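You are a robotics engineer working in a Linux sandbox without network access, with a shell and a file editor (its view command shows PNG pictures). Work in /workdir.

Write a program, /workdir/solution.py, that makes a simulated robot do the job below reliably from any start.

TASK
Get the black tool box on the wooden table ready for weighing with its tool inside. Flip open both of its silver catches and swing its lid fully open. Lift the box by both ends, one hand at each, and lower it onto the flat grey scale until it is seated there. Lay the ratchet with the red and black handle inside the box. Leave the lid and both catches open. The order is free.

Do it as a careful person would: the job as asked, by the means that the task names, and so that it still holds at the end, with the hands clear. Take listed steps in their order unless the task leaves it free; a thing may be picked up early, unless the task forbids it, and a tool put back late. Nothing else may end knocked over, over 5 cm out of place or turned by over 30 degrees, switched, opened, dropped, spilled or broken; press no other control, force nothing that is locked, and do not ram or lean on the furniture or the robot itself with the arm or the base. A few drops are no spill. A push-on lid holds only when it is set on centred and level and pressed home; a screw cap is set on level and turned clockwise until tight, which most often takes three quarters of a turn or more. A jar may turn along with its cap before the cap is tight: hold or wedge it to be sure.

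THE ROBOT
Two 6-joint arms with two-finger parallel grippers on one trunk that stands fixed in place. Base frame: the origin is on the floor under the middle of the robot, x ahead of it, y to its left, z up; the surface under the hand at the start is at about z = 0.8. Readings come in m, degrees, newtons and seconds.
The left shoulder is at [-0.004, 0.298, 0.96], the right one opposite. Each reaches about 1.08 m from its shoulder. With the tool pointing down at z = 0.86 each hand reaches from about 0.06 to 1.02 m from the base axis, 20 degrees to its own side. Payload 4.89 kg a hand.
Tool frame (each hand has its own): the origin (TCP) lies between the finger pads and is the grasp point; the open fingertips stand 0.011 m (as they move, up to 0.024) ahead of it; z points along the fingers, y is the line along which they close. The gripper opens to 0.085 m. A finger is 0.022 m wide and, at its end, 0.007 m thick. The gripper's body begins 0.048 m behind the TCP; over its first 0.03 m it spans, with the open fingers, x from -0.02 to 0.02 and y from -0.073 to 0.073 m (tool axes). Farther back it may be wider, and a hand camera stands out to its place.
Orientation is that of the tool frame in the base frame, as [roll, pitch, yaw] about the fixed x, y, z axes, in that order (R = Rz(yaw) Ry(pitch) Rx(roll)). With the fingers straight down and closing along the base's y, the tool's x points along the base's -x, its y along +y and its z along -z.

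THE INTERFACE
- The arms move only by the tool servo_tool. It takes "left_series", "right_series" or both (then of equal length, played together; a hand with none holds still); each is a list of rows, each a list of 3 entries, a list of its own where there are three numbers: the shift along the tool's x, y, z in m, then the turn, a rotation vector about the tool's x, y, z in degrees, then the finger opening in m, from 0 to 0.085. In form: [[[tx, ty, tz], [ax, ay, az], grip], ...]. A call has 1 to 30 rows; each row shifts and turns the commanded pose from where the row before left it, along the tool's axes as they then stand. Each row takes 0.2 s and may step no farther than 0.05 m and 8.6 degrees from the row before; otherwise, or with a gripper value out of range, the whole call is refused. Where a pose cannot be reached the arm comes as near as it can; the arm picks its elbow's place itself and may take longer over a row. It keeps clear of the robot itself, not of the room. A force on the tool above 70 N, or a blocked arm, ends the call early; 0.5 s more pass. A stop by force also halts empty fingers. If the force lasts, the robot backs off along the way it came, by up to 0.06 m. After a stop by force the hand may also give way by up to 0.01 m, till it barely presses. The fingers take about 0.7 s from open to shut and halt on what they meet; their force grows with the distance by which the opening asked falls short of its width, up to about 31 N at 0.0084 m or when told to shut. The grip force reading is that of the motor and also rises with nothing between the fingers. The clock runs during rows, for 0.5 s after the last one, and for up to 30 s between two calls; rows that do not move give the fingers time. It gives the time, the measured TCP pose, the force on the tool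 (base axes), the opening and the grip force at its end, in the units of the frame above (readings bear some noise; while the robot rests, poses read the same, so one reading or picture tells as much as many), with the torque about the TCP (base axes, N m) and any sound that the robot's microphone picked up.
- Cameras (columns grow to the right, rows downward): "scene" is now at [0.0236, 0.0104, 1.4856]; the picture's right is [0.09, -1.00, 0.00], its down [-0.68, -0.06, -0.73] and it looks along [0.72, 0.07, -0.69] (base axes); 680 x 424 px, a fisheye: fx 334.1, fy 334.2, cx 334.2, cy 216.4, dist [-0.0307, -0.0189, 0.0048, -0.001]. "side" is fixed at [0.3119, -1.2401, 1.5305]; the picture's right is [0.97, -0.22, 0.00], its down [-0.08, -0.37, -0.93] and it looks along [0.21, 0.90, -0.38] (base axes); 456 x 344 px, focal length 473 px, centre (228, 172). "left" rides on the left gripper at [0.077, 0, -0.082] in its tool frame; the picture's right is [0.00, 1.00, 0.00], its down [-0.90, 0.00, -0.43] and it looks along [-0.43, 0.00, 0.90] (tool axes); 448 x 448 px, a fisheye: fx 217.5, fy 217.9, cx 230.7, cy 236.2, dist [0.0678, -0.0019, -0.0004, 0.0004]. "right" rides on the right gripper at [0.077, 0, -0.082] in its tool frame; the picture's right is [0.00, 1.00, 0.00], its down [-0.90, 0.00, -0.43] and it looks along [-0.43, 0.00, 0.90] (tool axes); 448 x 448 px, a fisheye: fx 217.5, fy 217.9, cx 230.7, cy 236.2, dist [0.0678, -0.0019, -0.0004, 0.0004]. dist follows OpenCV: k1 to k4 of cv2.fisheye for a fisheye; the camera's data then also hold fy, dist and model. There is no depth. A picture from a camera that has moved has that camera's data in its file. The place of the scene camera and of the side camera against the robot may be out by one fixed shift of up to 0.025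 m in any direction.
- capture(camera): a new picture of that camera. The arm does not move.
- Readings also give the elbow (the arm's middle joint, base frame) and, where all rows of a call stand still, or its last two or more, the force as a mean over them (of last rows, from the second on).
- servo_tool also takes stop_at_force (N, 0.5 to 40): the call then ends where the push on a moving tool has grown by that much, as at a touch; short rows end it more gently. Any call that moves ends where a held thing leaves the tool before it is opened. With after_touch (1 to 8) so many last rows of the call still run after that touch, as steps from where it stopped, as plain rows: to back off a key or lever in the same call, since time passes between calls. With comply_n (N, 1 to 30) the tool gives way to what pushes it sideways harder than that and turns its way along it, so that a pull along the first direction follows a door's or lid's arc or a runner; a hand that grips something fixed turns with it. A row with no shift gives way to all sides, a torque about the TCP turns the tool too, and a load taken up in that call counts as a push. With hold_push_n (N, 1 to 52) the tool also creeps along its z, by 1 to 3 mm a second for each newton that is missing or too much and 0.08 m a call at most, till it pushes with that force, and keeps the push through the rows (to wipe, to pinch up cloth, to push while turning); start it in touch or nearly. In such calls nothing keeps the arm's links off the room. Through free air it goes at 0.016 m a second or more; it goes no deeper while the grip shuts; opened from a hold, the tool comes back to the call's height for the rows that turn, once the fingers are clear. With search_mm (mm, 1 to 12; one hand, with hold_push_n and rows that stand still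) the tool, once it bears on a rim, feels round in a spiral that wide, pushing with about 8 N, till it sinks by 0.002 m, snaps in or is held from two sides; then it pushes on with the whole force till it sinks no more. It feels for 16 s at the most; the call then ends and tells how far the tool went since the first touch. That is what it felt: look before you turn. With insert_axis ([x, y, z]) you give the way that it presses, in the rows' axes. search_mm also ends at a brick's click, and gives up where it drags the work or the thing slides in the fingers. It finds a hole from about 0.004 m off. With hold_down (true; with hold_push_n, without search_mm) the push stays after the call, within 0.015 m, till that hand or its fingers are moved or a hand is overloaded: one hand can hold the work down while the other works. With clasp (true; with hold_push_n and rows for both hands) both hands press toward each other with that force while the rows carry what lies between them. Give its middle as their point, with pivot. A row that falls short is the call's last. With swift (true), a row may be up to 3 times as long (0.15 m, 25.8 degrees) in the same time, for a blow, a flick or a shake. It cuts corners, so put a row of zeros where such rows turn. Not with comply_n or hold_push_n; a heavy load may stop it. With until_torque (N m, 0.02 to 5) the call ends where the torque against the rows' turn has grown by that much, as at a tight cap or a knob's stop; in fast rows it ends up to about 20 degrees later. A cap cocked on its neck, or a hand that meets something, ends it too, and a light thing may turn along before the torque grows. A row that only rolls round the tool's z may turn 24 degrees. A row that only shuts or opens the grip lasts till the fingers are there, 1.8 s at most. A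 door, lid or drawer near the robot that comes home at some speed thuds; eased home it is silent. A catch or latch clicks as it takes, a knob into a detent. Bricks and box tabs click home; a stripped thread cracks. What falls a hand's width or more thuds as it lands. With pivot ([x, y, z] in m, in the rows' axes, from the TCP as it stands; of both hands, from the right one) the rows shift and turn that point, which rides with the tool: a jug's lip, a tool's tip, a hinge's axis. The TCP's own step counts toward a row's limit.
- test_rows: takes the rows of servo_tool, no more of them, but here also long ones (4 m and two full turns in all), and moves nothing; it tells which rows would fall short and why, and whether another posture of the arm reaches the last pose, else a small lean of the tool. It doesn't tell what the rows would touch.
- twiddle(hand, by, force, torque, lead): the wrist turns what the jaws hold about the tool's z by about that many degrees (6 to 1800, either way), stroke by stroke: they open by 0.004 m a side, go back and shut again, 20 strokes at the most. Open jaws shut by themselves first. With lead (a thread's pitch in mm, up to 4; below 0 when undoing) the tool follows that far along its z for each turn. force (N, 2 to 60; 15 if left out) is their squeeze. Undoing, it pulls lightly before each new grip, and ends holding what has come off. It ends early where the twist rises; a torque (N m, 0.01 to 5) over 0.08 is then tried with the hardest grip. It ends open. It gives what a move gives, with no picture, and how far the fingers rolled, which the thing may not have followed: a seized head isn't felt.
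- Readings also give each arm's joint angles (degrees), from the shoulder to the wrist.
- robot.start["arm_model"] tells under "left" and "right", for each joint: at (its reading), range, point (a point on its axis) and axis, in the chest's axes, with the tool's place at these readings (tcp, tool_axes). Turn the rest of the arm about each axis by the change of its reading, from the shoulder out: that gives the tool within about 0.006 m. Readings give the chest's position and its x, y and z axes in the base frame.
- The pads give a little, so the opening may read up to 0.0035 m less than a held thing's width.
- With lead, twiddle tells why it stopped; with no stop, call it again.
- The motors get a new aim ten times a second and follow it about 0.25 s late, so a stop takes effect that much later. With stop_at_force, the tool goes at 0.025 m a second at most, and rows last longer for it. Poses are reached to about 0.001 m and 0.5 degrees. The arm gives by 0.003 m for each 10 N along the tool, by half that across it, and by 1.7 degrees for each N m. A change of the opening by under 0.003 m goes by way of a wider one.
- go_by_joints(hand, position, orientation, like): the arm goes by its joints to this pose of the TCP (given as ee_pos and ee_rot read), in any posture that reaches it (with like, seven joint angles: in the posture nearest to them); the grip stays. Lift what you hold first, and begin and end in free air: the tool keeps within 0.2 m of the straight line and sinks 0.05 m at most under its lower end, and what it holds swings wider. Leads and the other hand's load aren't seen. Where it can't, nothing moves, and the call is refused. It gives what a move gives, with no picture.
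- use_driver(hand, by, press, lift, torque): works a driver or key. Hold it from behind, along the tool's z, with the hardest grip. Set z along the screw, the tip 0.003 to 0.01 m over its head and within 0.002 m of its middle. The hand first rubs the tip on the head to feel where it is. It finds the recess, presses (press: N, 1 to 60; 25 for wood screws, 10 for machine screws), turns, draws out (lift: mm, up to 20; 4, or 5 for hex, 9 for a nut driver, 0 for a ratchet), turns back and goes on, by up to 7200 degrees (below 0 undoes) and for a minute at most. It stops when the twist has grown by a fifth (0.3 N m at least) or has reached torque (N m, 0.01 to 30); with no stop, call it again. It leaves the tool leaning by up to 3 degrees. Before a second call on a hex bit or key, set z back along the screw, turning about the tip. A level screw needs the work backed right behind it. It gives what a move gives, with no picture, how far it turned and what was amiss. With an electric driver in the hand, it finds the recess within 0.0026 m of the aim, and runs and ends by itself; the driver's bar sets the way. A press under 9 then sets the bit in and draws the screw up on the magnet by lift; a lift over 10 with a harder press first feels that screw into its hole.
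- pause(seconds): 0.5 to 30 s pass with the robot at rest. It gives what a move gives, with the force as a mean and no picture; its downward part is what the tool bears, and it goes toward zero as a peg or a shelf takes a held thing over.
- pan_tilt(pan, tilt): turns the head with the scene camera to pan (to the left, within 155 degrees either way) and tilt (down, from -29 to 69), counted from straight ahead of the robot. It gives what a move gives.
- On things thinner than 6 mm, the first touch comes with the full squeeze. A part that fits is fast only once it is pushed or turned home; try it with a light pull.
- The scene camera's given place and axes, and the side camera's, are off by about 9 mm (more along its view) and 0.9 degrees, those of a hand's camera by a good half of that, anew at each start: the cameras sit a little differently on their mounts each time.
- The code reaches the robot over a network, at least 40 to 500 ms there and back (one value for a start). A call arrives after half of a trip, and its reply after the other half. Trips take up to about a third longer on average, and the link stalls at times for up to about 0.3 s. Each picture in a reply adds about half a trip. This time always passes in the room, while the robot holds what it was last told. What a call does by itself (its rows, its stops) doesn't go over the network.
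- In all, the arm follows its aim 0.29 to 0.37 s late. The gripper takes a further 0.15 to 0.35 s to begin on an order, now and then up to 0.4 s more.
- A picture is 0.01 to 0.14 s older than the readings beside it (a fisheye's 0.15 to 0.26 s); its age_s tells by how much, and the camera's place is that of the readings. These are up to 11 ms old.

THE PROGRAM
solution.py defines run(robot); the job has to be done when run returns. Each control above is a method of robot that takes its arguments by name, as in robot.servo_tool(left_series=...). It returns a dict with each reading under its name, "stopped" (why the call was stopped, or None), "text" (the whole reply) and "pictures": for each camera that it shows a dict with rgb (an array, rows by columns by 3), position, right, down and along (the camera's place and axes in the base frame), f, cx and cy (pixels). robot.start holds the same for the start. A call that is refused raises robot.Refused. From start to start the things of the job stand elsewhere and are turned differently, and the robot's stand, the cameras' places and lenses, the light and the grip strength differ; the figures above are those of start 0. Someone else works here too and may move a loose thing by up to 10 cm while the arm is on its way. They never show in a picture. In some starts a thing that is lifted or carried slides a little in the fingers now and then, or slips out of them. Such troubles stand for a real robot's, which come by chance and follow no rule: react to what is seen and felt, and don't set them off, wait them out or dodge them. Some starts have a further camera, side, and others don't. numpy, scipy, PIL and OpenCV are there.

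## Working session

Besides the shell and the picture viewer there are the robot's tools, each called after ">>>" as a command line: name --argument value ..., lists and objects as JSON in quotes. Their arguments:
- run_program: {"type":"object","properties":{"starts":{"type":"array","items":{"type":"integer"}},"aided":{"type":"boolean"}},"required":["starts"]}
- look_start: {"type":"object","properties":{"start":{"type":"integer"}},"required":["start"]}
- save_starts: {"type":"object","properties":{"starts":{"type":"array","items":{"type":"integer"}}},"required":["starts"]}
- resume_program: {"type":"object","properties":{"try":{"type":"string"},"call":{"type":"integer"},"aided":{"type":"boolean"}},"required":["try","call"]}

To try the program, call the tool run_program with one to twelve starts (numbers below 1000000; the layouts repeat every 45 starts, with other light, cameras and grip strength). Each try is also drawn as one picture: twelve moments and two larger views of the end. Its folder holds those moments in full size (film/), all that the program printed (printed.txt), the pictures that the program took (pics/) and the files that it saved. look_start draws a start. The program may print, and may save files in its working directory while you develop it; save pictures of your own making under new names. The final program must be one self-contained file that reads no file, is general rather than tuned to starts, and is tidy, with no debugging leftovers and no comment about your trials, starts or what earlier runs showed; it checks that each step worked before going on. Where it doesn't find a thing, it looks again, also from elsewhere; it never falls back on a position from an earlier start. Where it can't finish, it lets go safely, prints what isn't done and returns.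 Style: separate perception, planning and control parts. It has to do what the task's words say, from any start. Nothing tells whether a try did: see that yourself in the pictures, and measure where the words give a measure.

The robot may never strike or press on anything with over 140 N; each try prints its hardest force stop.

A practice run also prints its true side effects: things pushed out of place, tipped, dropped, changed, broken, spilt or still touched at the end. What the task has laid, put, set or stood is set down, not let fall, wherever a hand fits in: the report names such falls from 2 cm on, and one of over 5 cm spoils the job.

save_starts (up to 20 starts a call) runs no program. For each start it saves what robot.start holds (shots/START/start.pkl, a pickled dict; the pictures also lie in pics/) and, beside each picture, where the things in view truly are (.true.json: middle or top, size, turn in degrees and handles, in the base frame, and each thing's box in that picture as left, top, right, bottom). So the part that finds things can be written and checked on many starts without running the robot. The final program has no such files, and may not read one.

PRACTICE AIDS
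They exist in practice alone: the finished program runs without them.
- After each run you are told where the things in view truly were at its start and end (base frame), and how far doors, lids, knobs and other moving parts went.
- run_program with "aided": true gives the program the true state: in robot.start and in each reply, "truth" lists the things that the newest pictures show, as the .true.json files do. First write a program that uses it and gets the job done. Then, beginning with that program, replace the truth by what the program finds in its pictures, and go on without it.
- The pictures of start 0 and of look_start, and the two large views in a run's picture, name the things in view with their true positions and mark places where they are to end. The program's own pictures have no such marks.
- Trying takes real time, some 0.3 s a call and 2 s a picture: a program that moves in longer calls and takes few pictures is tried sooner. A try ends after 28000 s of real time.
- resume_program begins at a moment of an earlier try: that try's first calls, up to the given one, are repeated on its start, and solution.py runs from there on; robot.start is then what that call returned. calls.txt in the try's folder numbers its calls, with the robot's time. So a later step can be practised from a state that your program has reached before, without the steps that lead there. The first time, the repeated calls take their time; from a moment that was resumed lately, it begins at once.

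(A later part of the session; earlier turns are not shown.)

View /tmp/a.png

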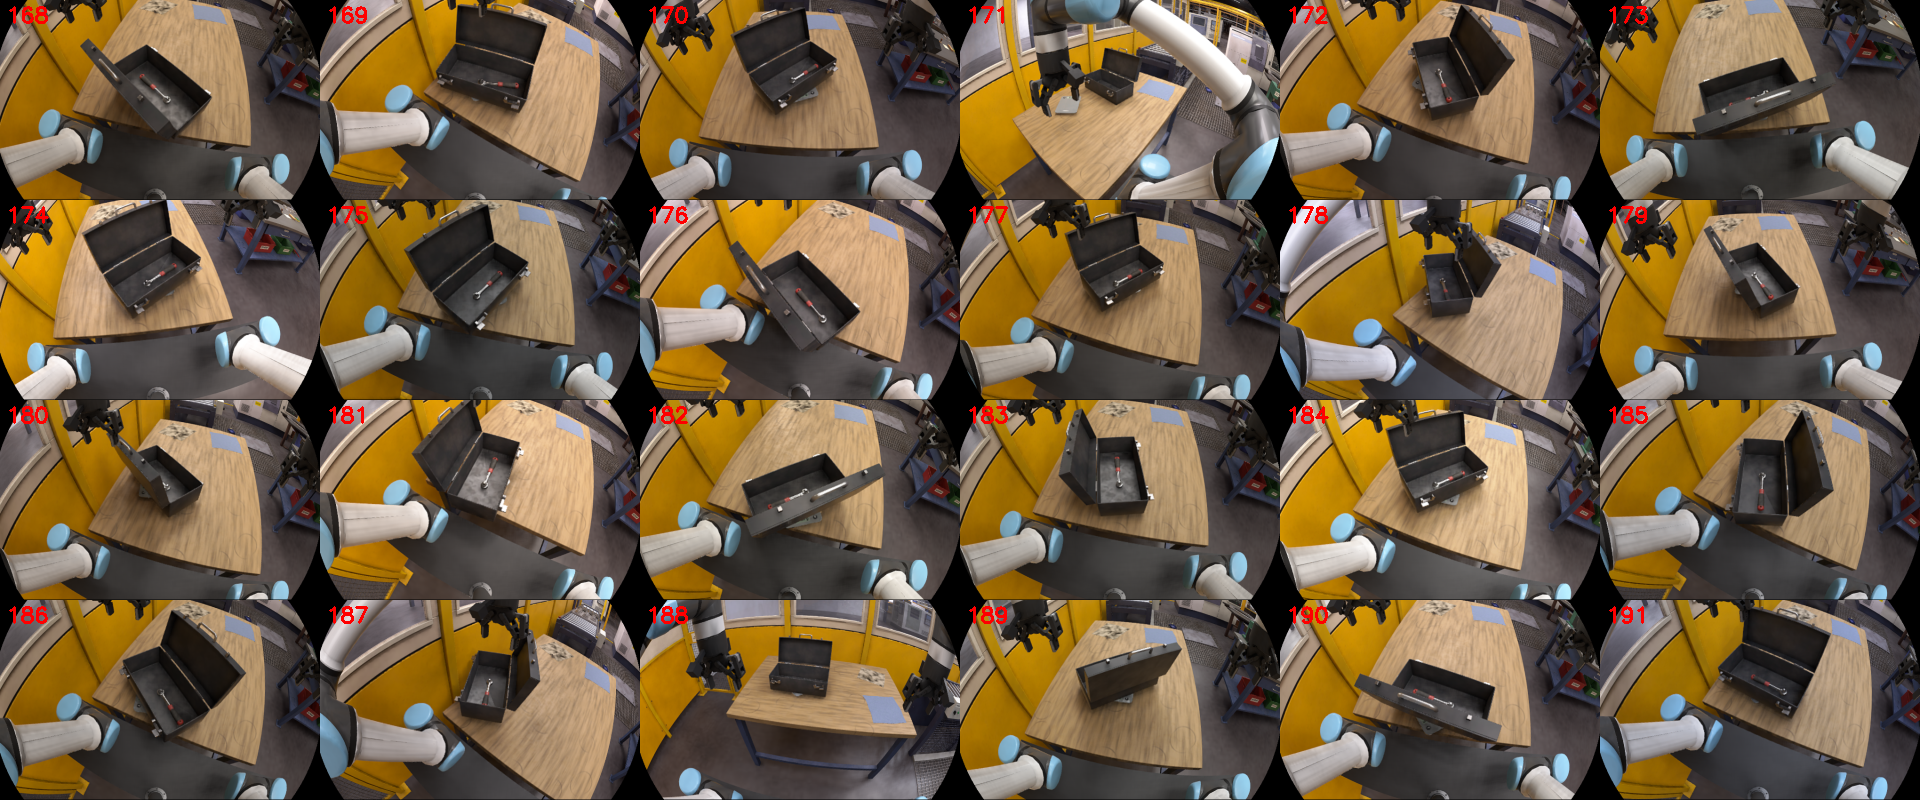

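View /workdir/runs/051_start190/film.png

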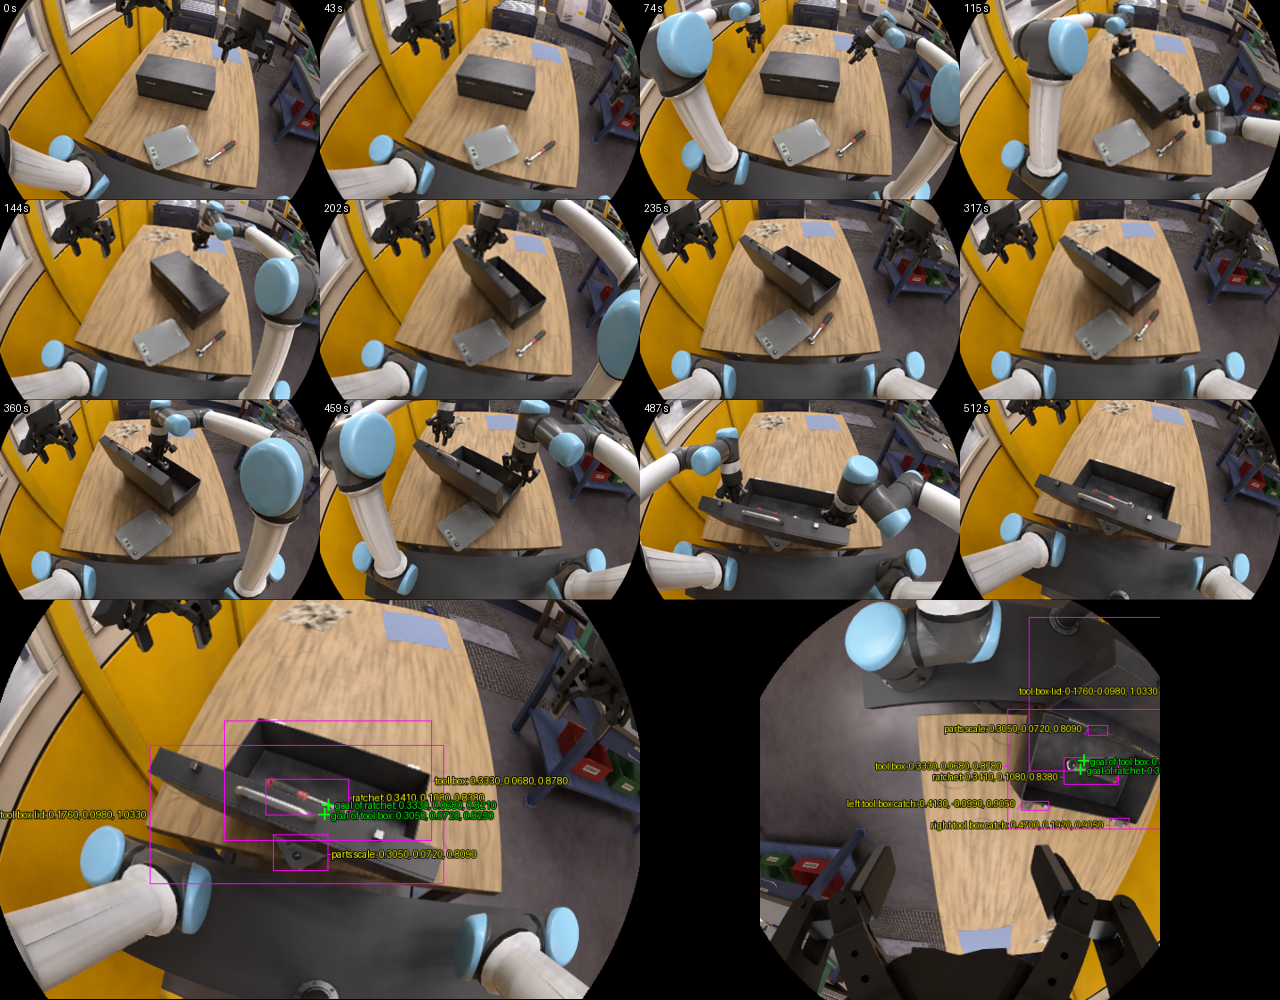

